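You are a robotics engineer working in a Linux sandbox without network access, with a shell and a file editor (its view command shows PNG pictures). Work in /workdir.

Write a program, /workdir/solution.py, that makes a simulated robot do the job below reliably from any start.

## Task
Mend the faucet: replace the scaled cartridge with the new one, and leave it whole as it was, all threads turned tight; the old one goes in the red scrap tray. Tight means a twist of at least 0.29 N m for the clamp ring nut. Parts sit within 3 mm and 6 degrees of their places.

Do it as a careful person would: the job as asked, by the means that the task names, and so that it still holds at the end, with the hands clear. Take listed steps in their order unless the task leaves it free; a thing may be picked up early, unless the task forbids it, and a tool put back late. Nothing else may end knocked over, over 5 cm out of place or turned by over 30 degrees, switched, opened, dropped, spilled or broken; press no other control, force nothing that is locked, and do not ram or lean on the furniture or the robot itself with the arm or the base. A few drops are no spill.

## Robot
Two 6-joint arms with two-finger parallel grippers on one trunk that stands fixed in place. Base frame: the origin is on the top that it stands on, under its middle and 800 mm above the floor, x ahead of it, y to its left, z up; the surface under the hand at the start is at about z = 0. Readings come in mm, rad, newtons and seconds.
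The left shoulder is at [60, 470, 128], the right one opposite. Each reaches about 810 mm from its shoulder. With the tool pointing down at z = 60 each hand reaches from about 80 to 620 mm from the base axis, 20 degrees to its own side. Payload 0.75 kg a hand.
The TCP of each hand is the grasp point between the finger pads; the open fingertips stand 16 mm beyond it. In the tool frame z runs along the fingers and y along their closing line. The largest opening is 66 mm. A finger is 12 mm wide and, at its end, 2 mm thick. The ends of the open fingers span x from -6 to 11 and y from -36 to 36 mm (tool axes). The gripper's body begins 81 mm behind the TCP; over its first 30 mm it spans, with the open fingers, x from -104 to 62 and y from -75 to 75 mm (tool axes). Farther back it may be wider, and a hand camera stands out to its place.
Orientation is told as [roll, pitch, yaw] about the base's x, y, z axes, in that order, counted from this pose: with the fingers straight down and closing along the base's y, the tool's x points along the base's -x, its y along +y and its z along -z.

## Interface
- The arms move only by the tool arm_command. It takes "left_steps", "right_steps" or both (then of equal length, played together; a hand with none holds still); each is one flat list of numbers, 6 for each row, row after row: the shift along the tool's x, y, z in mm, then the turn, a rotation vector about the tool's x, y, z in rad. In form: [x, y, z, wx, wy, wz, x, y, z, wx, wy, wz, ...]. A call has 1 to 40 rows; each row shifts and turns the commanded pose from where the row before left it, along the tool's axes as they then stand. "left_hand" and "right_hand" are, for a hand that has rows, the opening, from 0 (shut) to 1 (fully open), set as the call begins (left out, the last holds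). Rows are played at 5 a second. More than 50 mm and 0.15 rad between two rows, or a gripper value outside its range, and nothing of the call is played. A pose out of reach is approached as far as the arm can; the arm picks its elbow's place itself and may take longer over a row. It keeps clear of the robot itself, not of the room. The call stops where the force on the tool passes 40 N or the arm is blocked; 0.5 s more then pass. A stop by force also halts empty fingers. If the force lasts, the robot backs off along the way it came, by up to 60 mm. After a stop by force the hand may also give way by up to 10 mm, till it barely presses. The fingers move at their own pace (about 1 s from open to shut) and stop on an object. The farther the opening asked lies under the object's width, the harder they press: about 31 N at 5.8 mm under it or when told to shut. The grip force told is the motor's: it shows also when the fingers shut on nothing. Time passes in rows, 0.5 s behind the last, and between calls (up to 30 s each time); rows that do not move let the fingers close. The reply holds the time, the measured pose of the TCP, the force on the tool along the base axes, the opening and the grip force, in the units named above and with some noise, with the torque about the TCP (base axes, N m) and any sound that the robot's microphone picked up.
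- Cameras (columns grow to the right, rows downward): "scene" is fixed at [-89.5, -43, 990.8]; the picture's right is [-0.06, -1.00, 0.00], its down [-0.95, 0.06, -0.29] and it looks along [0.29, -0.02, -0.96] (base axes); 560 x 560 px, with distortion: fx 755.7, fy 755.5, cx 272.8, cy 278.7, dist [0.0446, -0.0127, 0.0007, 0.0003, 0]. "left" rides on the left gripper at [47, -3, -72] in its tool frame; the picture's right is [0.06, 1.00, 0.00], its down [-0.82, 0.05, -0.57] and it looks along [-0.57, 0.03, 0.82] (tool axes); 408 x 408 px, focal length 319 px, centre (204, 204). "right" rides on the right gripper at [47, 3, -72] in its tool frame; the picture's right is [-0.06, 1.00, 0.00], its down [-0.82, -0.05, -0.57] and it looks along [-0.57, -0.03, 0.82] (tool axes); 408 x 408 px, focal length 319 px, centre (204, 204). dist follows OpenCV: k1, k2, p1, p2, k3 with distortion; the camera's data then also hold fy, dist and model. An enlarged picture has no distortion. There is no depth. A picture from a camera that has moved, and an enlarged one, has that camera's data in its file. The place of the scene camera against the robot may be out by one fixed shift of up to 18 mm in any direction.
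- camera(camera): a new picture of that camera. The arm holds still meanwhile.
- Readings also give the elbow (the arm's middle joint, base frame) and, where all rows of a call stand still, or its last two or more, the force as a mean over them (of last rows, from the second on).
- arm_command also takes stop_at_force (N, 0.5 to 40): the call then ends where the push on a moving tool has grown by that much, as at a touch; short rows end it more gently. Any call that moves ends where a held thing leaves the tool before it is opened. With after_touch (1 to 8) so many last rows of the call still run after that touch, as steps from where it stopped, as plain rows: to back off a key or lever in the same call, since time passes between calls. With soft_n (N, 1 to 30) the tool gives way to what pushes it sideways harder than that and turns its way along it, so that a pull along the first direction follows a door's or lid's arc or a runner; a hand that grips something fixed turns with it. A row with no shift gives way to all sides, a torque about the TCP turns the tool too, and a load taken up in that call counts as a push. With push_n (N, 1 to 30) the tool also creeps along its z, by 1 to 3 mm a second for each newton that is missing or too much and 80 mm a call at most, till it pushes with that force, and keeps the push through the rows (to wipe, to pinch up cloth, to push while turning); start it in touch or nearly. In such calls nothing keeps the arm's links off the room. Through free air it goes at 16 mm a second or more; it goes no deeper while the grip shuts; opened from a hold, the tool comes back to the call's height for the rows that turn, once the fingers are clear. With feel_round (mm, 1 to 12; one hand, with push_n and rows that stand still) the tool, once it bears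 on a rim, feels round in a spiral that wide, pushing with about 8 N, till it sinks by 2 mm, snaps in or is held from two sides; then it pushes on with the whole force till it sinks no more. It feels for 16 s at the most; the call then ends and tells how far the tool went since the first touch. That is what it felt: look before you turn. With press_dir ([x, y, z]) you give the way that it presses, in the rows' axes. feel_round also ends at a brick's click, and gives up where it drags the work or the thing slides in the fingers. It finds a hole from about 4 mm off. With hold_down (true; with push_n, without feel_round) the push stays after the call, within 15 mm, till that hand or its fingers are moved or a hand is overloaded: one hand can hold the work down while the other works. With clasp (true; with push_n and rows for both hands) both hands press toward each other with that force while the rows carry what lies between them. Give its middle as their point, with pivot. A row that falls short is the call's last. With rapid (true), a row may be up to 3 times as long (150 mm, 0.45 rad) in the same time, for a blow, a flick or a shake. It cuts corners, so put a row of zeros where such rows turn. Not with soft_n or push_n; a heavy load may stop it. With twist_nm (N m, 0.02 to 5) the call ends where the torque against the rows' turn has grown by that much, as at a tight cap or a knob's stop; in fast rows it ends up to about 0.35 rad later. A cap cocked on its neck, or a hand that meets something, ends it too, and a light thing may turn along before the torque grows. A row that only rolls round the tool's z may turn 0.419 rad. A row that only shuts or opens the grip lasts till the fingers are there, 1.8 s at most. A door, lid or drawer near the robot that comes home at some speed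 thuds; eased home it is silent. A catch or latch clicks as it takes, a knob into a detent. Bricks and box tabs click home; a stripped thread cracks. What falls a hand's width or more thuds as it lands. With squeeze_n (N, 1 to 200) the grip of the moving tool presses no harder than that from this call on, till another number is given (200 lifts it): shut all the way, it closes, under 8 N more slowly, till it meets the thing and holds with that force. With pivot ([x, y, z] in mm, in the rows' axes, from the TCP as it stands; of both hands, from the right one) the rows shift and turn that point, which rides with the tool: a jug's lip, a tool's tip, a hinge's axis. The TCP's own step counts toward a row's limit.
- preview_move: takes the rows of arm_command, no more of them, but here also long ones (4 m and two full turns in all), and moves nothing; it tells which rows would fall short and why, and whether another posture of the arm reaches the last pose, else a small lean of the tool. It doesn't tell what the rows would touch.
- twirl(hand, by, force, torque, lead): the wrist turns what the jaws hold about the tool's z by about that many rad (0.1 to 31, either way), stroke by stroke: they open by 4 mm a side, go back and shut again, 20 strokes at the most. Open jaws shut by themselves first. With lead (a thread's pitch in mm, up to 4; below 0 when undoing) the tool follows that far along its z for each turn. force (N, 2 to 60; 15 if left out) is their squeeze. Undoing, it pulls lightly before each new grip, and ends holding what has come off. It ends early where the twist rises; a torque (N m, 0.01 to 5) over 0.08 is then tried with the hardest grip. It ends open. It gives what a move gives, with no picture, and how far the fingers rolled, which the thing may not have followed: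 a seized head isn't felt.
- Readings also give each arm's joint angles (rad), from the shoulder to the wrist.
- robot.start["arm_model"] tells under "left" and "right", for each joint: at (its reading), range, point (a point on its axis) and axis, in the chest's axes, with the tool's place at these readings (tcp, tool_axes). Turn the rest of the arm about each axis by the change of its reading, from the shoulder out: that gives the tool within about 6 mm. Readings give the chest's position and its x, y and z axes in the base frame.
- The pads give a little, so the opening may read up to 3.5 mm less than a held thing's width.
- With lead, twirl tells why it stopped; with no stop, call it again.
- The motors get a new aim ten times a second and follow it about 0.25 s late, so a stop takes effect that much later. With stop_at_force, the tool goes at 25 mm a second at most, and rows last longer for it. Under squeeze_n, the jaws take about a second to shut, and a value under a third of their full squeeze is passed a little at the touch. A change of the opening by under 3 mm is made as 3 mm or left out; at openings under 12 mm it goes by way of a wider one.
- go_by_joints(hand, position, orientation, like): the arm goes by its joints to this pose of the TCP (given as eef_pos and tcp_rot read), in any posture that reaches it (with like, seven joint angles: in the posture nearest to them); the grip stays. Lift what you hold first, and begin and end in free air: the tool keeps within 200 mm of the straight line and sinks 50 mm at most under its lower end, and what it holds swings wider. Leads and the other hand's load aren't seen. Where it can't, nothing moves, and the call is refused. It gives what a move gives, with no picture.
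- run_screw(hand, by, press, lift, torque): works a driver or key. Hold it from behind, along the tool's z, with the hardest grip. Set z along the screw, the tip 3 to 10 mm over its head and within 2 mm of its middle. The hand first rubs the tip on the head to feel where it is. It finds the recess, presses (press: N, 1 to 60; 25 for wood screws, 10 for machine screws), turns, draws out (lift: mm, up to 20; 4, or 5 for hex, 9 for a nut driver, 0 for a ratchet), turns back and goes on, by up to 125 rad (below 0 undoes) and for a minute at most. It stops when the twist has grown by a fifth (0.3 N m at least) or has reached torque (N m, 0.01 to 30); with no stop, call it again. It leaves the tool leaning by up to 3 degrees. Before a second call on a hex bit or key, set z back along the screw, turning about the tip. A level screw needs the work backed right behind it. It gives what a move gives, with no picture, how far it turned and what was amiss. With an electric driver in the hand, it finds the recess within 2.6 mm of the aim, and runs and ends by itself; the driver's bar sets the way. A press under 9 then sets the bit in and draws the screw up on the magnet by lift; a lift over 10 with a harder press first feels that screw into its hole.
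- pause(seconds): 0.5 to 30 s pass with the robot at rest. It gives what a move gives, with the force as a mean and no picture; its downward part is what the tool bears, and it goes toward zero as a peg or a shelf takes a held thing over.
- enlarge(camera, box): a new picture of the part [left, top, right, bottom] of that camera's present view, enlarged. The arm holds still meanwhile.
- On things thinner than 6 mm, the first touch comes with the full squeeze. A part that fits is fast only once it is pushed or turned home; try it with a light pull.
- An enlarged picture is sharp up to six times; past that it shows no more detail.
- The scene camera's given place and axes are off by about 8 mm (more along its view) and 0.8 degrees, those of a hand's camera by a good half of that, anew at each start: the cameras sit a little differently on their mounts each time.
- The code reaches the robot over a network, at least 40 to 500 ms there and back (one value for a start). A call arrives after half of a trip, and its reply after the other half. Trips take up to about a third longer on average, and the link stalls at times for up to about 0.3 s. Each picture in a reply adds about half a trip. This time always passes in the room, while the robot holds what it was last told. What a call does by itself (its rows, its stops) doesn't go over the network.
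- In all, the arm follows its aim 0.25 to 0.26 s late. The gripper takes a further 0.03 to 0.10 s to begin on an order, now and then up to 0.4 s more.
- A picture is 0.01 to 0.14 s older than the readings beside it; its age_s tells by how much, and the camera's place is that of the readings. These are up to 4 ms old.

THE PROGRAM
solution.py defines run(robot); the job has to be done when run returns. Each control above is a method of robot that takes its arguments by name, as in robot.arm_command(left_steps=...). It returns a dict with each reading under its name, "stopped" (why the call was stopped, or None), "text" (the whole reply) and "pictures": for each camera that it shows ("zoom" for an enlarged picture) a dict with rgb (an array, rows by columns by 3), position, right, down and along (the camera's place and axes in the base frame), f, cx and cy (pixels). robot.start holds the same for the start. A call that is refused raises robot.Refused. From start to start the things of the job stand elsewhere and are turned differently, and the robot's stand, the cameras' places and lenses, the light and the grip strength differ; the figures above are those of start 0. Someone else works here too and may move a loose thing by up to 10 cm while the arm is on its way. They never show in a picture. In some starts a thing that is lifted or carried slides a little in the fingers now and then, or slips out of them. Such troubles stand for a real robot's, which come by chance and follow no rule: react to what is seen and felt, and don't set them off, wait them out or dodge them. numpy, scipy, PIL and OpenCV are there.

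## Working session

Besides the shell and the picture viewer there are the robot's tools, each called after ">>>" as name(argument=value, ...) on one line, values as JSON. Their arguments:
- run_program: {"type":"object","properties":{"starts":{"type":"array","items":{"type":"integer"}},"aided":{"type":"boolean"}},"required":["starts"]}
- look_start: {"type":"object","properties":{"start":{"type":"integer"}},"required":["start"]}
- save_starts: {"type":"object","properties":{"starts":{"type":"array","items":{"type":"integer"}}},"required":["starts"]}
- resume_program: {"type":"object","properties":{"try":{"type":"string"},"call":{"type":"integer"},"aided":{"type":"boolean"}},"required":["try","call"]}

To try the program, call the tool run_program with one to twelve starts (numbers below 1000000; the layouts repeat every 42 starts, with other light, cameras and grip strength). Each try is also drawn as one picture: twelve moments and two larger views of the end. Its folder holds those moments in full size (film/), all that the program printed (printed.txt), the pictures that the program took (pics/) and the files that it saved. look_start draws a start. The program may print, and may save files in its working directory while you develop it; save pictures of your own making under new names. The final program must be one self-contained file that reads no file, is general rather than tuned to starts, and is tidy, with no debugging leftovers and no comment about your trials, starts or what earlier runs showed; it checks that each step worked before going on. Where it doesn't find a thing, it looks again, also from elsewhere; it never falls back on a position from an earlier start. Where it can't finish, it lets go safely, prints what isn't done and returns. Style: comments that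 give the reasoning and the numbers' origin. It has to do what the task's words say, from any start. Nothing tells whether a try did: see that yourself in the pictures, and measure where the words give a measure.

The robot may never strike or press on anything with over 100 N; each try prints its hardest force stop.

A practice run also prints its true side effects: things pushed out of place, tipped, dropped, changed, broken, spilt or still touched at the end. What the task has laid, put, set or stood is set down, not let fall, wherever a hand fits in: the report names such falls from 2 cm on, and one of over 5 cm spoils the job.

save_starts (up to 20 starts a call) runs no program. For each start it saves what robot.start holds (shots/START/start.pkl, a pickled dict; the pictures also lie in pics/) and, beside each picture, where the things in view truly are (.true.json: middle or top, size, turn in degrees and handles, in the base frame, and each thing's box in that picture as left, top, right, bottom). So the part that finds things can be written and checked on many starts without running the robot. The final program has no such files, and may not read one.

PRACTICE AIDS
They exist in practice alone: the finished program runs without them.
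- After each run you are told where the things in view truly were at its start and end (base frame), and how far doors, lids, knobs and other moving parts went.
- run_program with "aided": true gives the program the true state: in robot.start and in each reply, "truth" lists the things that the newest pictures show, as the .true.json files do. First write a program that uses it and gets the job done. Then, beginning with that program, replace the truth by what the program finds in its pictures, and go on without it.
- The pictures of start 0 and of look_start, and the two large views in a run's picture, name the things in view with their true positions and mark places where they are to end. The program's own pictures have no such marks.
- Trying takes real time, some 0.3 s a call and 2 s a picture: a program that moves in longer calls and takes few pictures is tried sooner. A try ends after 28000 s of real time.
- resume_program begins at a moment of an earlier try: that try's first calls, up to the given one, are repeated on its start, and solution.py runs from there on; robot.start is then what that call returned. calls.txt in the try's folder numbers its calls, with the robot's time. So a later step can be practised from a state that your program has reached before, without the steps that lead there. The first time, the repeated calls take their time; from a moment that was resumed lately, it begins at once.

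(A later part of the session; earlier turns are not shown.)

```bash
cd /workdir; cat dev/src/40_model.py dev/src/50_arm.py
```

```text
# ---------------------------------------------------------------------------------------------
# Where a hand truly is
# ---------------------------------------------------------------------------------------------

JOINTS = [0, 1, 3, 4, 5, 6]         # of the seven that are told, the third is a dummy
FULL_OPENING = 66.0
# Corners of an open finger's outline as its camera sees it (tool frame, the finger at +y): back
# of the outer edge, outer tip, near and far corner of the tip, back of the far edge.
FINGER = np.array([[13.26, 42.85, -6], [8.31, 35.0, 16], [8.31, 33.41, 16], [-1.81, 33.41, 16],
                   [-8.84, 34.43, -14]])


def finger_corners(sign, opening):
    return (FINGER + [0, (opening - FULL_OPENING) / 2, 0]) * [1, sign, 1]


def finger_edges():
    """Points and tangents along the outline of both open fingers."""
    points, tangents = [], []
    for sign in (-1, 1):
        corners = finger_corners(sign, FULL_OPENING)
        for a, b, count, margin in ((0, 1, 14, 0.06), (2, 3, 8, 0.15), (3, 4, 18, 0.06)):
            points.append(corners[a] + np.linspace(margin, 1 - margin, count)[:, None] * (corners[b] - corners[a]))
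            tangents.append(np.tile(unit(corners[b] - corners[a]) * sign, (count, 1)))
    return np.vstack(points), np.vstack(tangents)


class Chain:
    """The arm's geometry as the robot tells it, in the base frame."""

    def __init__(self, start, side):
        told = start["arm_model"][side]
        chest = pose(np.array(start["chest axes"]).T, start["chest position"])
        self.home = np.array(told["at"])[JOINTS]
        self.limits = np.array(told["range"])[JOINTS]
        self.points = apply(chest, np.array(told["point"])[JOINTS])
        self.axes = unit(np.array(told["axis"])[JOINTS] @ chest[:3, :3].T)
        self.tool = chest @ pose(Rotation.from_matrix(np.array(told["tool_axes"]).T).as_matrix(), told["tcp"])
        self.shoulder = self.points[1]

    def links(self, q):
        """The tool's pose, and a point and the direction of each joint's axis."""
        frame, points, axes = np.eye(4), np.zeros((6, 3)), np.zeros((6, 3))
        for i in range(6):
            points[i], axes[i] = frame[:3, :3] @ self.points[i] + frame[:3, 3], frame[:3, :3] @ self.axes[i]
            spin = turn(self.axes[i] * (q[i] - self.home[i]))
            frame = frame @ pose(spin, self.points[i] - spin @ self.points[i])
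        return frame @ self.tool, points, axes

    def forward(self, q):
        return self.links(q)[0]

    def jacobian(self, q):
        tool, points, axes = self.links(q)
        return np.vstack([np.cross(axes, tool[:3, 3] - points).T, axes.T])

    def inverse(self, goal, q):
        """The joints for a pose, in the posture of q; None where it is out of reach."""
        q = np.array(q, float)
        for _ in range(60):
            tool, points, axes = self.links(q)
            step = np.linalg.lstsq(np.vstack([np.cross(axes, tool[:3, 3] - points).T, axes.T]),
                                   gap(goal, tool), rcond=None)[0]
            largest = np.abs(step).max()
            q += step * min(1.0, 0.25 / (largest + 1e-12))
            if largest < 1e-5:
                return q
        return None

    def weight_torques(self, q):
        """N m at each joint from rough link masses; sag and flex both grow with it."""
        tool, points, axes = self.links(q)
        masses = ((0.8, (points[1] + points[2]) / 2, 1), (0.8, (points[2] + points[4]) / 2, 2),
                  (0.9, apply(tool, [-10, 0, -115]), 5))
        torques = np.zeros(6)
        for mass, place, last in masses:
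            lever = place - points[:last + 1]
            torques[:last + 1] += 0.00981 * mass * (axes[:last + 1, 1] * lever[:, 0] - axes[:last + 1, 0] * lever[:, 1])
        return torques


class View:
    """A hand camera's picture, with the joint readings that it was taken at."""

    def __init__(self, picture, q, opening, covers):
        self.picture, self.q, self.opening, self.covers = picture, q, opening, covers
        self.edges = None
        self.slack = np.zeros(6)        # what the arm's model leaves unexplained in this one view


class Calibration:
    """Maps joint readings to the true poses of the tool and its camera in the bench frame.

    The readings are off by a fixed angle at each joint and by a little flex, and the camera sits
    some mm off its mount. All of it is fitted to the board's edges and the fingers' outline."""

    OFFSETS, MOUNT, BENCH, FLEX = slice(0, 6), slice(6, 12), slice(12, 16), slice(16, 18)
    SPREAD = np.r_[0.02, 0.02, 0.02, 0.05, 0.04, 0.05, 6, 6, 8, 0.01, 0.01, 0.01, 25, 25, 3, 0.03, 0.0015, 0.008]
    SLACK = np.array([0.25, 0.25, 0.25, 0.001, 0.001, 0.001])

    def __init__(self, chain, mount, bench):
        self.chain, self.told_mount, self.told_bench = chain, mount, bench
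        self.x = np.zeros(len(self.SPREAD))
        self.views, self.fingers = [], None

    def offsets(self, q, x=None):
        x = self.x if x is None else x
        offsets = x[self.OFFSETS].copy()
        offsets[[1, 4]] += x[self.FLEX] * (self.chain.weight_torques(q)[[1, 4]] - [7.0, 0.0])
        return offsets

    def bench(self, x=None):
        dx, dy, dz, yaw = (self.x if x is None else x)[self.BENCH]
        return self.told_bench @ flat_pose(dx, dy, yaw, dz)

    def mount(self, x=None):
        return nudged(self.told_mount, (self.x if x is None else x)[self.MOUNT])

    def tool(self, q, x=None):
        return inv(self.bench(x)) @ self.chain.forward(q + self.offsets(q, x))

    def camera(self, q, x=None):
        return self.tool(q, x) @ self.mount(x)

    def readings_for(self, tool, near):
        """The readings at which the tool truly has this pose; None where it is out of reach."""
        q = self.chain.inverse(self.bench() @ tool, near + self.offsets(near))
        return None if q is None else q - self.offsets(q)

    def place(self, view):
        """Gives a view its camera's pose and marks what the fingers hide in it."""
        picture = view.picture
        picture.pose = nudged(self.camera(view.q), view.slack)
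        picture.hidden[:] = 0
        for sign in (-1, 1):
            back, outer, near, far, root = picture.project(finger_corners(sign, view.opening), self.mount())
            outline = np.array([outer + 600 * unit(back - outer), outer, near, far, far + 600 * unit(root - far)])
            cv2.fillConvexPoly(picture.hidden, np.clip(outline, -9000, 9000).astype(np.int32), 1)
        picture.hidden = cv2.dilate(picture.hidden, np.ones((9 if self.fingers else 41,) * 2, np.uint8))

    def find_fingers(self):
        """The fingers stay put from view to view, so the mean of the views shows them alone."""
        views = [view for view in self.views if view.opening > FULL_OPENING - 1]
        picture = views[0].picture
        mean = np.mean([view.picture.rgb[..., 2] for view in views], 0)
        points, tangents = finger_edges()
        mount = self.mount()
        normals = picture.normals(points, tangents, mount)[1]
        if self.fingers is None:
            span = np.arange(-24, 24.1, 1.5)
            shifts = np.stack(np.meshgrid(span[3:-3], span[3:-3], span), -1).reshape(-1, 3) @ mount[:3, :3].T
            pixels, shade = picture.project(points - shifts[:, None], mount), blur(np.log(mean + 5), 2)
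            contrast = (sample(shade, pixels + 4 * normals) - sample(shade, pixels - 4 * normals)).mean(1)
            self.x[6:9] += shifts[contrast.argmax()]
        pixels = picture.project(points, self.mount())
        steps = np.arange(-7, 7.01, 0.25)
        profile = cv2.blur(sample(mean, pixels[:, None] + steps[None, :, None] * normals[:, None]), (5, 1))
        rise = np.maximum(profile[:, 4:] - profile[:, :-4], 0)
        rise = np.maximum(rise - 0.5 * rise.max(1, keepdims=True), 1e-6)
        self.fingers = (picture, points, pixels + (rise @ steps[2:-2] / rise.sum(1))[:, None] * normals, normals)

    def fit(self, tolerance, rounds=3):
        """Gauss-Newton over all views, with each view's own slack eliminated."""
        probes = np.diag(self.SPREAD * 1e-3)
        for _ in range(rounds):
            matrix, pull, parts = np.diag(self.SPREAD ** -2.0), -self.x / self.SPREAD ** 2, []
            for view in self.views:
                camera = self.camera(view.q)
                by_x = np.array([gap(self.camera(view.q, self.x + p), camera) / p.sum() for p in probes]).T
                errors, slopes = edge_errors(view.picture, nudged(camera, view.slack), *view.edges)
                weights = 2 / max(1.0, tolerance) ** 2 / (1 + (errors / tolerance) ** 2)
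                own = (slopes.T * weights) @ slopes
                own_pull = own @ view.slack - (slopes.T * weights) @ errors
                soften = inv(np.eye(6) + own * self.SLACK ** 2)
                matrix += by_x.T @ soften @ own @ by_x
                pull += by_x.T @ soften @ own_pull
                parts.append((view, by_x, own, own_pull))
            if self.fingers:
                errors, slopes = edge_errors(self.fingers[0], self.mount(), *self.fingers[1:])
                weights = 1 / (1 + errors ** 2)
                matrix[self.MOUNT, self.MOUNT] += (slopes.T * weights) @ slopes
                pull[self.MOUNT] -= (slopes.T * weights) @ errors
            step = np.linalg.solve(matrix, pull)
            self.x += step
            for view, by_x, own, own_pull in parts:
                view.slack = np.linalg.solve(own + np.diag(self.SLACK ** -2.0), own_pull - own @ by_x @ step)
        for view in self.views:
            self.place(view)

    def refine(self, reaches, views=None):
        for reach in reaches:
            for view in self.views if views is None else views:
                self.place(view)
                view.edges = board_edges(view.picture, reach, view.covers)
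            self.fit(max(0.4, 0.15 * reach), 2)

    def add_rough(self, view):
        """Takes in a view while the model is still rough."""
        self.place(view)
        picture = view.picture
        spread = np.array([25, 25, 12, 0.06, 0.06, 0.06]) * (0.5 if self.views else 1.0)
        rough_align(picture, view.covers, spread)
        align(picture, view.covers, spread, (14, 8))
        view.edges = board_edges(picture, 6, view.covers)
        self.views.append(view)
        for tolerance in (30, 8, 3):
            self.fit(tolerance, 2)

    def misfit(self):
        """The worst view's share of edge points that the model misses by over a pixel."""
        shares = []
        for view in self.views:
            errors = edge_errors(view.picture, self.camera(view.q), *view.edges)[0]
            shares.append(np.mean(np.abs(errors) > 1.2) if len(errors) > 40 else 1.0)
        return max(shares)


# ---------------------------------------------------------------------------------------------
# Moving a soft arm
# ---------------------------------------------------------------------------------------------

class Arm:
    """One arm, steered joint by joint, so that sag, friction and pushes can be allowed for.

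    A joint is a spring between its aim and where it is. It trails the aim by its sag plus a band
    of friction in the direction of travel, and presses by whatever the aim lies beyond that."""

    STIFFNESS = np.array([60.0, 130.0, 100.0, 10.0, 37.0, 10.0])        # N m / rad
    SAG = np.array([0, -2.1, -2.7, 0, 0, 0]) * 1e-3                     # rad per N m of weight
    BAND = np.array([4.5, 11, 9, 3, 2.5, 6]) * 1e-3                       # rad

    def __init__(self, robot, side):
        self.robot, self.side = robot, side
        self.sign = 1 if side == "left" else -1
        self.chain = Chain(robot.start, side)
        self.read(robot.start)
        self.mount = inv(self.chain.forward(self.q)) @ Picture(robot.start["pictures"][side]).pose
        self.model = None
        self.aim = self.q.copy()
        self.way = np.zeros(6)                  # the direction in which each joint was last driven
        self.learned = np.zeros((3, 6))         # lag beyond SAG and BAND, by that direction
        self.lost = True                        # the robot's commanded pose may differ from aim

    def read(self, reply):
        told = pose(Rotation.from_euler("xyz", reply[self.side + "_tcp_rot"]).as_matrix() @ TOOL_DOWN,
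                    reply[self.side + "_eef_pos"])
        joints = np.array(reply[self.side + "_joint angles"])[JOINTS]
        self.q = self.chain.inverse(told, joints)
        if self.q is None:
            self.q = joints
        self.opening = reply[self.side + "_width"]
        self.squeeze = reply[self.side + "_finger_force"]
        self.moment = np.array(reply[self.side + "_moment"])

    def tool(self):
        return self.model.tool(self.q)

    def solve(self, tool, near=None, spare=0.0):
        """Joints for a true pose, or None; spare keeps the roll that far from its limits."""
        q = self.model.readings_for(tool, self.q if near is None else near)
        if q is None:
            return None
        q[5] = wrap(q[5])
        margin = np.array([0.05, 0.05, 0.05, 0.05, 0.05, 0.05 + spare])
        wrist = self.chain.links(q)[1][4]
        if norm(wrist - self.chain.shoulder) > 596 or (q < self.chain.limits[:, 0] + margin).any() \
                or (q > self.chain.limits[:, 1] - margin).any():
            return None
        return q

    def lag(self, q, way):
        way = np.asarray(way)
        return self.SAG * self.chain.weight_torques(q) + self.BAND * way + self.learned[np.sign(way).astype(int), range(6)]

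    def jump(self, told):
        """Goes to a pose as the robot reads it. This also makes the commanded pose known."""
        angles = Rotation.from_matrix(told[:3, :3] @ TOOL_DOWN).as_euler("xyz")
        self.read(self.robot.go_by_joints(hand=self.side, position=told[:3, 3].tolist(), orientation=angles.tolist()))
        self.aim, self.lost = self.chain.inverse(told, self.q), False

    def play(self, aims, **options):
        """Drives the joints' aims through a list. Returns why the robot stopped early, or None."""
        rows, reached, last, before = [], [], self.aim, self.chain.forward(self.aim)
        for aim in aims:
            step = gap(self.chain.forward(aim), before)
            rolls = np.abs(aim - last)[:5].max() < 1e-9
            count = int(max(norm(step[:3]) / 42, norm(step[3:]) / 0.135, abs(aim[5] - last[5]) / 0.135 * (not rolls))) + 1
            if rolls:
                count = int(abs(aim[5] - last[5]) / 0.3) + 1
            for share in np.arange(1, count + 1) / count:
                reached.append(last + share * (aim - last))
                after = self.chain.forward(reached[-1])
                row = inv(before) @ after
                rows.append(np.r_[row[:3, 3] * (not rolls), turn_vector(row[:3, :3]) * [not rolls, not rolls, 1]])
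                before = after
            last = aim
        for first in range(0, len(rows), 40):
            reply = self.robot.arm_command(**{self.side + "_steps": np.ravel(rows[first:first + 40]).tolist()}, **options)
            self.read(reply)
            self.aim = reached[first:first + 40][-1]
            if reply["stopped"]:
                self.aim, self.lost = self.q + self.lag(self.q, np.zeros(6)), True
                return reply["stopped"]
        return None

    def follow(self, path, extra=0.0):
        """Drives the joints themselves along a list of angles."""
        aims, last = [], self.q
        for q in path:
            self.way = np.where(np.abs(q - last) > 0.0012, np.sign(q - last), self.way)
            aims.append(q + self.lag(q, self.way) + extra)
            last = q
        return self.play(aims + aims[-1:] * 2)

    def line(self, goal, stride):
        """Joint angles along the straight way to a true pose."""
        end = self.solve(goal)
        if end is None:
            raise Failed("a pose is out of the %s arm's reach" % self.side)
        start, path = self.tool()[:3, 3], []
        count = int(max(norm(goal[:3, 3] - start) / stride, np.abs(end - self.q).max() / 0.12)) + 1
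        for share in np.arange(1, count + 1) / count:
            blend = self.q + share * (end - self.q)
            q = self.model.readings_for(pose(self.model.tool(blend)[:3, :3], start + share * (goal[:3, 3] - start)), blend)
            path.append(blend if q is None else q)
        return path

    def move(self, goal, stride=35.0):
        path, before = self.line(goal, stride), self.q
        stopped = self.follow(path)
        if not stopped:
            clear = np.abs(path[-1] - (path[-2] if len(path) > 1 else before)) > 0.004
            rows = self.way.astype(int)
            self.learned[rows, range(6)] += 0.3 * clear * np.clip(path[-1] - self.q, -0.01, 0.01)
        return stopped

    def trim(self, goal, point):
        """Puts a point of the tool over its goal with the wrist alone, which has little friction."""
        tool = self.tool()
        slopes = self.chain.jacobian(self.q + self.model.offsets(self.q))[:, 3:]
        spin = self.model.bench()[:3, :3].T @ slopes[3:]
        shift = self.model.bench()[:3, :3].T @ slopes[:3] + np.cross(spin.T, tool[:3, :3] @ point).T
        miss = np.r_[(apply(goal, point) - apply(tool, point))[:2], gap(goal, tool)[3:] @ tool[:3, 2]]
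        step = np.r_[0, 0, 0, np.linalg.lstsq(np.vstack([shift[:2], tool[:3, 2] @ spin]), miss, rcond=0.001)[0]]
        step[np.abs(step) < [1, 1, 1, 0.0015, 0.0015, 0.008]] = 0
        way = np.where(step != 0, np.sign(step), self.way)
        aim = self.aim + 0.6 * (step + self.BAND * (way - self.way))
        self.way = way
        self.play([aim] * 2)

    def settle(self, goal, point=(0, 0, 0), within=0.7):
        """Closes in on a pose until a point of the tool is over its place within so many mm."""
        point = np.asarray(point, float)
        q = self.solve(goal)
        self.way[:3] = 0
        self.play([np.r_[(q + self.lag(q, self.way))[:3], self.aim[3:]]] * 2)
        for _ in range(6):
            tool = self.tool()
            if norm((apply(goal, point) - apply(tool, point))[:2]) < within and abs(gap(goal, tool)[5]) < 0.015:
                break
            self.trim(goal, point)

    def give(self, force, q=None):
        """How far the aims must lead for the tool to push with this force (N, bench axes)."""
        slopes = self.chain.jacobian(self.q if q is None else q)[:3]
        return slopes.T @ (self.model.bench()[:3, :3] @ force) * 1e-3 / self.STIFFNESS

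    def slide(self, goal, most, stride=3.0):
        """Goes straight up or down to a pose in short steps, pushing harder where it sticks.

        Returns whether it got there with no more than `most` N."""
        height, force = self.tool()[2, 3], 0.0
        sense = np.sign(goal[2, 3] - height)
        while sense * (goal[2, 3] - height) > 0.8:
            ahead = shifted(goal, z=-sense * max(0.0, sense * (goal[2, 3] - height) - stride))
            q = self.solve(ahead)
            self.way = np.clip((self.solve(shifted(ahead, z=sense)) - q) / 0.0005, -1, 1)
            self.play([q + self.lag(q, self.way) + self.give(UP * sense * force)] * 2)
            gained, height = sense * (self.tool()[2, 3] - height), self.tool()[2, 3]
            DEBUG(self, 'slide%.0f' % force)
            if gained > 0.7:
                force = max(0.0, force - 0.4 * max(0.0, gained - 2))        # the arm gives 0.4 N / mm
            elif force >= most:
                return False
            else:
                force = min(most, force + 1.5 + 0.25 * force)
        return True

    def grip(self, width, **options):
        return self.play([self.aim] * 2, **{self.side + "_hand": min(1.0, width / FULL_OPENING)}, **options)

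    def view(self, covers):
        return View(Picture(self.robot.camera(camera=self.side)["pictures"][self.side]), self.q, self.opening, covers)
```

```bash
cd /workdir; cat dev/harness.py dev/common.py dev/lg.py dev/build.py; cat dev/e3.py; cat dev/src/00*.py
```

```text
# ---- development harness ----
import pickle, os, time
np.set_printoptions(precision=2, suppress=True, linewidth=200)
LOG = []
class Rec:
    def __init__(s, robot, n=0):
        s._r = robot; s.start = robot.start; s.Refused = robot.Refused; s.n = n; s.last = robot.start; s.truth = {}
    def __getattr__(s, name):
        if name.startswith('_'): raise AttributeError(name)
        f = getattr(s._r, name)
        def g(**k):
            s.n += 1
            r = f(**k)
            if 'clock' in r: s.last = r
            for t in r.get('truth') or []: s.truth[t['name']] = t
            LOG.append(dict(n=s.n, name=name, args=k, r={a: b for a, b in r.items()}))
            return r
        return g
    def __reduce__(s): return (dict, ())
def st(a, tag=''):
    r = a.robot.last; T = a.tool(); z = T[:3, 2]
    print(f"{a.robot.n:4d} {tag:10s} p{T[:3,3].round(1)} tilt{(z[:2]*57.3).round(1)} yaw {heading(T)*57.3:.1f} w {a.opening:.1f}/{a.squeeze:.0f} F{np.array(r[a.side+'_contact_force'])} M{a.moment} lag{((a.aim-a.q)*1000).round().astype(int)} {r['stopped'] or ''} {sound(r)}")
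def sound(r):
    return ' '.join(l for l in r['text'].split('\n') if 'sound' in l.lower() or 'heard' in l.lower())
def savelog(name='log.pkl'): pickle.dump(LOG, open(name, 'wb'))
import sys, types
def _register():
    m = types.ModuleType('lib'); m.__dict__.update(globals()); sys.modules['lib'] = m
    for v in list(globals().values()):
        if isinstance(v, type) and v.__module__ in ('<run_path>', 'solution'): v.__module__ = 'lib'
def restore(path, robot):
    _register()
    n, obj = pickle.load(open('/workdir/runs/' + path + '.pkl', 'rb'))
    rec = Rec(robot, n)
    return rec, obj
def checkpoint(name, robot, obj):
    _register()
    pickle.dump((robot.n, obj), open(name + '.pkl', 'wb')); print('checkpoint', name, 'after call', robot.n)
def calibrate(arm, bench):
    arm.model = m = Calibration(arm.chain, arm.mount, bench)
    s = arm.sign; nat = -s*math.pi/2
    for x,y,z,yaw in [(0,70,215,0),(-20,30,205,0.9),(20,30,205,-0.9),(0,0,195,2.2),(0,0,195,-2.2),(60,130,150,0.3*s),(0,30,185,0)]:
        arm.move(down_pose(x,y*s,z,nat+yaw))
        m.add_rough(arm.view(WHOLE_FAUCET))
        if len(m.views)==3: m.find_fingers()
    m.refine((12,6)); m.find_fingers(); m.refine((4,3,3))
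    print('x',m.x[:6]*1000,m.x[6:9],m.bench()[:3,3],m.misfit(),np.abs([v.slack for v in m.views]).max(0), [len(v.edges[0]) for v in m.views])
PAD=np.array([3.,0,0])
def at(x,y,z,yaw,px=3.):
    G=down_pose(x,y,z,yaw); G[:3,3]-=G[:3,0]*px; return G
def snap(a,tag,zoom=None):
    p=a.robot.camera(camera=a.side)['pictures'][a.side] if zoom is None else a.robot.enlarge(camera=a.side,box=zoom)['pictures']['zoom']
    LOG[-1].update(tag=tag,q=a.q.copy(),cam=a.model.camera(a.q),tool=a.tool(),opening=a.opening,side=a.side)
    cv2.imwrite(f's{a.robot.n:03d}_{tag}.png',p['rgb'][...,::-1]); return p
def tr(robot,*names):
    for k,t in robot.truth.items():
        if any(n in k for n in names): print('   T',k,{a:b for a,b in t.items() if a not in('name','box')})
def pull(a,Fs,rise=12):
    q0=a.q.copy(); z0=a.tool()[2,3]
    up=np.sign(a.solve(shifted(a.tool(),z=5))-a.q)
    for F in Fs:
        a.way=up
        a.play([q0+a.lag(q0,up*[0,1,1,0,0,0])+a.give(UP*F)]); st(a,f'pull{F}')
        if a.tool()[2,3]>z0+rise: break
def press(a,Fs,sink=12,tag='push'):
    q0=a.q.copy(); z0=a.tool()[2,3]
    dn=np.sign(a.solve(shifted(a.tool(),z=-5))-a.q)
    for F in Fs:
        a.way=dn*[0,1,1,0,0,0]
        a.play([q0+a.lag(q0,a.way)+a.give(-UP*F)]*2); st(a,f'{tag}{F}')
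        if a.tool()[2,3]<z0-sink: break
def relax(a):
    a.way=np.zeros(6); a.play([a.q+a.lag(a.q,a.way)]*2)
def go(a,G,tag='go',settle=True):
    a.move(G)
    if settle: st(a,'  mv'); a.settle(G)
    st(a,tag)
def start_from(path,robot):
    robot,(arms,bench)=restore(path,robot)
    for x in arms.values(): x.robot=robot
    return robot,arms,bench
DEBUG=st
def spin(a,G0,yaw0,dyaw,rise=0.,extra=0.,step=0.13,px=3.,lift=0.):
    n=int(abs(dyaw)/step)+1; path=[]; q=a.q
    for k in range(1,n+1):
        G=at(G0[0],G0[1],G0[2]+rise*k/n,yaw0+dyaw*k/n,px); q=a.model.readings_for(G,q); path.append(q)
    a.follow(path,a.give(UP*lift))
import sys,pickle; sys.path.insert(0,'/workdir/dev')
from lib import *
np.set_printoptions(precision=2,suppress=True,linewidth=200)
def load(run,name='log'): return pickle.load(open(f'/workdir/runs/{run}/{name}.pkl','rb'))
def rot(o): return Rotation.from_euler('xyz',o).as_matrix()@TOOL_DOWN
def track(L,a,rnd=True):
    ch=a.chain; s=a.side; T=None; q=None; out=[]
    for l in L:
        r=l['r']; k=l['args']
        if l['name']=='go_by_joints' and k['hand']==s: T=pose(rot(k['orientation']),k['position'])
        elif l['name']=='arm_command' and s+'_steps' in k and T is not None:
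            for row in np.reshape(k[s+'_steps'],(-1,6)): T=T@(pose(turn(np.radians(np.degrees(row[3:]).round(2))),row[:3].round(1)) if rnd else pose(turn(row[3:]),row[:3]))
        else: continue
        j=np.array(r[s+'_joint angles'])[JOINTS]; q=ch.inverse(pose(rot(r[s+'_tcp_rot']),r[s+'_eef_pos']),j)
        out.append(dict(n=l['n'],q=q,j=j,aim=ch.inverse(T,q),F=np.array(r[s+'_contact_force']),M=np.array(r[s+'_moment']),t=r['clock'],r=r))
    return out
if __name__=='__main__':
    L=load('010_start2'); a=load('010_start2','c0')[1][0]['left']
    O=track(L,a)
    for p,o in zip(O,O[1:]):
        i=lambda v:(v*1000).round().astype(int)
        print(o['n'],o['t'],'daim',i(o['aim']-p['aim']),'dq',i(o['q']-p['q']),'dj',i(o['j']-p['j']),'lag',i(o['aim']-o['q']),o['F'],a.chain.weight_torques(o['q'])[1:3])
def ortho(pic,z,x0,x1,y0,y1,s=4):
    """top view: rows = -x (x up), cols = -y (y left)"""
    xs=np.arange(x1,x0,-1/s); ys=np.arange(y1,y0,-1/s)
    g=np.stack(np.meshgrid(xs,ys,[z],indexing='ij'),-1)[:,:,0]
    im=sample(pic.rgb,pic.project(g)); im=np.clip(im*1.6,0,255).astype(np.uint8)[...,::-1].copy()
    step=10 if x1-x0<150 else 50
    for x in range(int(np.ceil(x0/step))*step,int(x1)+1,step):
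        r=int((x1-x)*s); cv2.line(im,(0,r),(6,r),(0,255,255)); cv2.putText(im,str(x),(8,r+4),0,0.35,(0,255,255))
    for y in range(int(np.ceil(y0/step))*step,int(y1)+1,step):
        c=int((y1-y)*s); cv2.line(im,(c,0),(c,6),(0,255,255)); cv2.putText(im,str(y),(c-12,18),0,0.35,(0,255,255))
    return im
def grid(ims,cols,out='/workdir/dev/a.png'):
    ims=list(ims); h=max(i.shape[0] for i in ims); w=max(i.shape[1] for i in ims)
    ims=[cv2.copyMakeBorder(i,0,h-i.shape[0],0,w-i.shape[1],cv2.BORDER_CONSTANT) for i in ims]
    while len(ims)%cols: ims.append(np.zeros_like(ims[0]))
    cv2.imwrite(out,np.vstack([np.hstack(ims[i:i+cols]) for i in range(0,len(ims),cols)]))
def snaps(run,tag=''):
    out=[]
    for l in load(run):
        if 'tag' in l and l['tag'].startswith(tag):
            p=Picture(list(l['r']['pictures'].values())[0]); p.pose=l['cam']; p.l=l; out.append(p)
    return out
def overlay(pic,lines,scale=2,crop=None,gain=1.5):
    im=cv2.resize(np.clip(pic.rgb*gain,0,255).astype(np.uint8)[...,::-1],None,fx=scale,fy=scale,interpolation=cv2.INTER_CUBIC)
    for L in lines:
        for p in (pic.project(L)+0.5)*scale-0.5:
            if abs(p).max()<9000: cv2.circle(im,tuple(np.rint(p*8).astype(int)),6,(0,255,0),-1,cv2.LINE_AA,3)
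    if crop is not None:
        c=(pic.project(crop[0])*scale).astype(int); h=crop[1]
        im=cv2.copyMakeBorder(im,h,h,h,h,cv2.BORDER_CONSTANT); c=np.clip(c,0,im.shape[0]-2*h); im=im[c[1]:c[1]+2*h,c[0]:c[0]+2*h]
    return im
import sys,glob
src=''.join(open(f).read() for f in sorted(glob.glob('/workdir/dev/src/*.py')))
open('/workdir/dev/lib.py','w').write(src)
if len(sys.argv)>1: src+='\n'+''.join(open(f).read()+'\n' for f in sys.argv[1:])
open('/workdir/solution.py','w').write(src.rstrip()+'\n')
def run(robot):
    robot,arms,bench=start_from('010_start2/c0',robot)
    def rd(r): return np.r_[r['right_eef_pos'],np.array(r['right_tcp_rot'])*1000]
    p=rd(robot.go_by_joints(hand='right',position=[250,-300,250],orientation=[0,0,0]))
    Z=lambda i,*v: sum([list(np.eye(6)[i]*x) for x in v],[])
    for name,rows,n in [('x.06',Z(0,.06)*40,8),('x-.14',Z(0,-.14)*40,8),('rz.00014',Z(5,.00014)*40,15),('rz big',Z(5,.1204,-.0606,-.0598)*13,8),('x big',Z(0,20.04,-10.06,-9.98)*13,10),
        ('x.04 with z',([.04,0,2,0,0,0]+[.04,0,-2,0,0,0])*20,8)]:
        for k in range(n): r=robot.arm_command(right_steps=rows)
        print(name,'expected',np.reshape(rows,(-1,6)).sum(0)*n*[1,1,1,1000,1000,1000],'got',rd(r)-p); p=rd(r)cat: 'dev/src/00*.py': No such file or directory
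```

```bash
cd /workdir; ls runs; ls runs/017_start2; cat dev/e2.py; cat dev/mont.py; cat runs/017_start2/printed.txt | tail -40
```

```text
002_start1
005_start0
006_start4
007_start11
007_start4
007_start46
008_start23
008_start25
008_start67
008_start77
009_start2
010_start2
011_start2
012_start2
013_start2
014_start2
015_start2
016_start2
017_start2
018_start2
019_start2
c10.pkl
c9.pkl
calls.txt
film
film.png
log.pkl
pics
printed.txt
s248_open.png
s250_grip.png
s270_held.png
s279_oldpark.png
s281_bore.png
s283_bore.png
s285_bore.png
s286_borezoom.png
s290_new.png
s291_newzoom.png
s296_open.png
s298_grip.png
s306_over.png
solution.py
def run(robot):
    robot,arms,bench=start_from('016_start2/c8',robot)
    a=arms['left']; nat=-math.pi/2; a.learned[:]=0
    try:
        go(a,at(0,0,165,nat),settle=False); go(a,at(0,0,134,nat)); snap(a,'open'); a.grip(0); st(a,'grip'); snap(a,'grip')
        G=a.tool()
        print(a.slide(shifted(G,z=40),20,4)); go(a,at(0,0,195,nat),settle=False); snap(a,'held'); tr(robot,'scaled','body')
        go(a,at(-50,130,195,nat),settle=False); go(a,at(-50,130,90,nat),settle=False)
        a.slide(at(-50,130,70,nat),0); relax(a); a.grip(66); st(a,'open'); go(a,at(-50,130,130,nat),settle=False); snap(a,'oldpark'); tr(robot,'scaled')
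        for x,y,z,yaw in [(0,50,130,nat),(0,0,130,0),(0,-20,130,-nat)]:
            go(a,at(x,y,z,yaw),settle=False); snap(a,'bore')
        snap(a,'borezoom',[124,30,284,190])
        t=robot.truth['new cartridge']; lug=math.radians(t['yaw']); c=np.array(t['centre'][:2])-[200,50]-1.5*np.array([math.cos(lug),math.sin(lug)])
        yaw=lug-math.pi
        go(a,at(*c,130,yaw)); snap(a,'new'); snap(a,'newzoom',[144,60,264,180])
        checkpoint('c9',robot,(arms,bench))
        go(a,at(*c,82,yaw)); snap(a,'open'); a.grip(0); st(a,'grip'); snap(a,'grip')
        a.slide(shifted(a.tool(),z=8),0); go(a,at(*c,190,yaw),settle=False); tr(robot,'new c')
        go(a,at(0,0,190,-nat),settle=False); go(a,at(0,0,172,-nat)); snap(a,'over'); tr(robot,'new c')
        checkpoint('c10',robot,(arms,bench))
    finally: savelog()
import sys,cv2,numpy as np,glob,os
out=sys.argv[1]; cols=int(sys.argv[2]); sz=int(sys.argv[3]); fs=sys.argv[4:]
ims=[]
for f in fs:
    im=cv2.imread(f); h,w=im.shape[:2]; s=sz/max(h,w)
    im=cv2.resize(im,(int(w*s),int(h*s)),interpolation=cv2.INTER_AREA if s<1 else cv2.INTER_CUBIC)
    c=np.zeros((sz,sz,3),np.uint8); c[:im.shape[0],:im.shape[1]]=im
    cv2.putText(c,os.path.basename(f)[:-4],(4,16),0,0.5,(0,255,255),1); ims.append(c)
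while len(ims)%cols: ims.append(np.zeros((sz,sz,3),np.uint8))
cv2.imwrite(out,np.vstack([np.hstack(ims[i:i+cols]) for i in range(0,len(ims),cols)]))
 260 slide0     p[  0.4  -2.8 161.4] tilt[0.1 1. ] yaw -89.5 w 8.0/32 F[-0.7 -0.2 -4.6] M[-0.08  0.   -0.03] lag[ -1 -32 -15  -1  -1 -11]  
 261 slide0     p[  0.6  -2.9 163.2] tilt[0.1 1. ] yaw -89.5 w 8.0/33 F[-1.  -0.9 -5.2] M[-0.02 -0.02 -0.06] lag[  0 -33 -16  -1   0 -11]  
 262 slide0     p[  0.6  -3.1 164.7] tilt[0.2 0.9] yaw -89.5 w 8.0/33 F[ 0.   0.4 -5.4] M[-0.12  0.01 -0.03] lag[ -1 -31 -18  -1   4 -12]  
 263 slide0     p[  0.5  -3.3 166. ] tilt[0.2 0.9] yaw -89.5 w 8.0/32 F[ 0.2 -1.3 -5.3] M[-0.11 -0.03  0.  ] lag[ -1 -32 -17  -1   4 -12]  
 264 slide0     p[  0.6  -3.  167.5] tilt[0.2 0.9] yaw -89.4 w 8.0/33 F[-0.4 -0.8 -5.8] M[-0.11 -0.05 -0.02] lag[ -1 -30 -18  -1   4 -12]  
 265 slide0     p[  0.6  -3.3 169.2] tilt[0.2 0.9] yaw -89.4 w 8.0/33 F[-0.1 -0.3 -4.6] M[-0.09 -0.04  0.  ] lag[ -1 -31 -16  -1   3 -13]  
 266 slide0     p[  0.9  -3.7 171. ] tilt[0.3 0.9] yaw -89.5 w 8.0/33 F[-0.2  0.  -4.3] M[-0.11  0.01 -0.03] lag[ -1 -31 -14   0   3 -11]  
 267 slide0     p[  0.9  -3.8 171.4] tilt[0.3 0.7] yaw -89.5 w 8.0/33 F[ 0.2 -2.6 -3.3] M[-0.05  0.05 -0.05] lag[ -1 -30 -14  -1   4 -11]  
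 268 slide2     p[  1.3  -4.8 175.8] tilt[0.3 0.6] yaw -89.5 w 8.0/34 F[ 0.8 -0.5 -5.4] M[-0.11  0.    0.  ] lag[ -1 -37  -3   1  -9 -11]  
True
 269 go         p[  1.1  -4.7 195.3] tilt[-0.1  0.1] yaw -89.7 w 8.0/33 F[ 1.1 -2.7 -3.7] M[ 0.1  -0.04  0.08] lag[ -4 -38  -4   2  -6 -16]  
   T scaled cartridge {'centre': [201.0, 45.0, 161.0], 'size': [38.0, 35.0, 74.0], 'yaw': -89.0, 'tilt': 1, 'foot_top_z': [124.0, 199.0]}
   T faucet body {'centre': [200.0, 21.0, 52.0], 'size': [167.0, 100.0, 85.0], 'yaw': -90.0, 'tilt': 0, 'foot_top_z': [9.0, 94.0]}
 271 go         p[-51.7 126.5 196.7] tilt[-0.  -0.2] yaw -89.1 w 8.0/33 F[ 3.4 -7.2  1.5] M[ 0.1  -0.02 -0.15] lag[  0 -22   5   1  -7 -14]  
 272 go         p[-52.5 125.7  89.2] tilt[-0.4  0.3] yaw -89.9 w 8.0/33 F[ 0.7 -0.9  3.1] M[0.11 0.11 0.13] lag[ -2  -7  10  -2 -10 -19]  
 273 slide0     p[-52.1 126.2  85.5] tilt[-0.2  0.4] yaw -89.7 w 8.0/33 F[ 1.7 -0.8  2.6] M[ 0.08  0.1  -0.08] lag[ -7  -8  11   0 -13 -13]  
 274 slide0     p[-52.3 126.8  81.6] tilt[-0.1  0.4] yaw -89.7 w 8.0/32 F[ 0.8 -1.   6.2] M[ 0.18  0.03 -0.07] lag[ -8  -6   8   1 -11 -14]  
 275 slide0     p[-52.2 126.1  81.4] tilt[-0.1  0.1] yaw -89.7 w 8.0/33 F[ 0.1 -0.4 15.1] M[ 0.39  0.06 -0.06] lag[ -7   2  13  -1 -18 -12]  
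 277 open       p[-52.3 126.4  81.8] tilt[0.1 0.3] yaw -88.9 w 65.8/0 F[-0.2  3.  -1.1] M[-0.12  0.03 -0.05] lag[ -3  -9  -7   5  -4 -19]  
 278 go         p[-51.3 125.7 131.9] tilt[ 0.2 -0.4] yaw -89.8 w 65.8/0 F[-1.1  0.5 -5.2] M[-0.14  0.03  0.11] lag[-12 -20 -14   4   0 -24]  
   T scaled cartridge {'centre': [149.0, 177.0, 46.0], 'size': [38.0, 35.0, 74.0], 'yaw': -89.0, 'tilt': 0, 'foot_top_z': [9.0, 83.0]}
 280 go         p[  1.1  46.  131.2] tilt[-0.1  0.1] yaw -89.8 w 65.8/0 F[-4.4  7.6 -2.1] M[-0.07 -0.05  0.13] lag[ -5 -10  -5   1  -7 -18]  
 282 go         p[  3.2   0.3 130. ] tilt[-0.2 -0. ] yaw 0.5 w 65.8/0 F[-2.1  6.7 -1.3] M[ 0.1   0.09 -0.13] lag[  7  -8 -13  -1  -2   0]  
 284 go         p[  0.8 -17.1 129.6] tilt[-0.1 -0.1] yaw 90.6 w 65.8/0 F[-2.2  7.9 -2.2] M[-0.15  0.02 -0.05] lag[  7 -10 -12   0  -1  -3]  
 287   mv       p[ 37.7 227.1 131.2] tilt[ 0.2 -0.1] yaw -70.7 w 65.8/0 F[ 3.7 -5.7  0.6] M[-0.11 -0.03  0.15] lag[-17 -12   1   4  -7 -32]  
 289 go         p[ 40.2 227.2 130.4] tilt[ 0.7 -0.1] yaw -71.2 w 65.8/0 F[-0.3  1.4 -0.2] M[ 0.04  0.12 -0.09] lag[ -8   0 -15  -1  -2 -13]  
checkpoint c9 after call 291
 292   mv       p[ 38.3 228.9  80.7] tilt[0.2 0.1] yaw -71.3 w 65.8/0 F[-0.2 -0.3  2.7] M[0.1  0.04 0.04] lag[-15   4  -5   7  -1 -23]  
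 295 go         p[ 40.6 228.2  82. ] tilt[0.7 0.2] yaw -70.9 w 65.8/0 F[-1.6  2.9 -0.7] M[-0.15 -0.04 -0.03] lag[ -7  -3 -14   2  -3 -18]  
 297 grip       p[ 40.9 228.2  82.2] tilt[0.7 0.2] yaw -71.0 w 8.0/33 F[-2.3  3.6  0. ] M[-0.09 -0.08 -0.08] lag[ -6  -3 -13   2  -4 -15]  
 299 slide0     p[ 40.  228.6  85. ] tilt[0.7 0.1] yaw -70.8 w 8.0/33 F[ 0.2 -0.3 -4.2] M[ 0.01 -0.05  0.06] lag[ -6 -16 -15   0  -1 -18]  
 300 slide0     p[ 39.1 229.5  87.4] tilt[0.6 0.2] yaw -70.8 w 8.0/33 F[ 0.7 -1.5 -5.7] M[-0.07 -0.12  0.01] lag[ -5 -13 -19  -1  -1 -17]  
 301 slide0     p[ 39.4 228.9  89.6] tilt[0.6 0.1] yaw -70.8 w 8.0/33 F[ 0.3 -0.7 -5.7] M[-0.06 -0.08  0.02] lag[ -5 -15 -18  -2   0 -18]  
 302 go         p[ 38.8 228.8 189.6] tilt[ 0.2 -0.1] yaw -70.8 w 8.0/33 F[-0.3 -0.2 -4.6] M[-0.1  -0.04  0.06] lag[-12 -10 -22   5   2 -27]  
   T new cartridge {'centre': [238.0, 284.0, 154.0], 'size': [38.0, 35.0, 74.0], 'yaw': 109.0, 'tilt': 0, 'foot_top_z': [117.0, 191.0]}
 303 go         p[  0.1   2.4 189. ] tilt[-0.1  0. ] yaw 90.5 w 8.0/33 F[-2.6 10.1 -4.4] M[-0.07  0.05 -0.12] lag[  5 -10 -14   2   0  -6]  
 304   mv       p[  1.2   2.7 172. ] tilt[ 0.3 -0.1] yaw 90.0 w 8.0/33 F[ 0.9 -0.9  3.3] M[0.06 0.1  0.13] lag[  5  -8   2   1  -2 -21]  
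 305 go         p[  0.5   3.  171.2] tilt[0.  0.2] yaw 89.6 w 8.0/34 F[-2.   5.2 -3.2] M[0.   0.09 0.11] lag[  1 -17  -8  -2  -7 -13]  
   T new cartridge {'centre': [201.0, 47.0, 137.0], 'size': [38.0, 35.0, 74.0], 'yaw': -90.0, 'tilt': 0, 'foot_top_z': [99.0, 174.0]}
checkpoint c10 after call 306
```

View /workdir/start0/pics/000_scene.png

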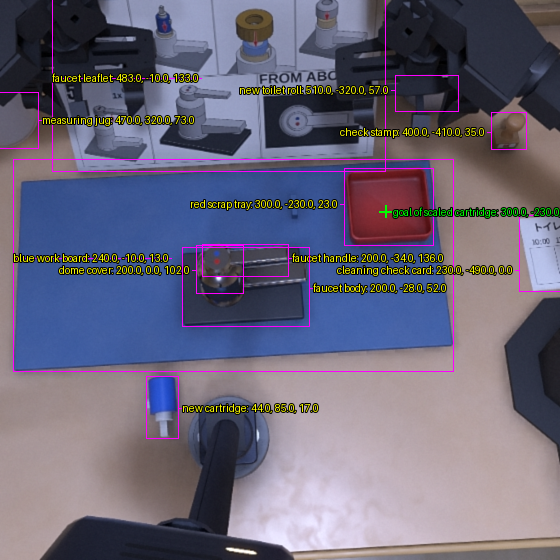

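```bash
cd /workdir; python3 dev/mont.py dev/a.png 4 400 runs/017_start2/s*.png
```

```text
(no output)
```

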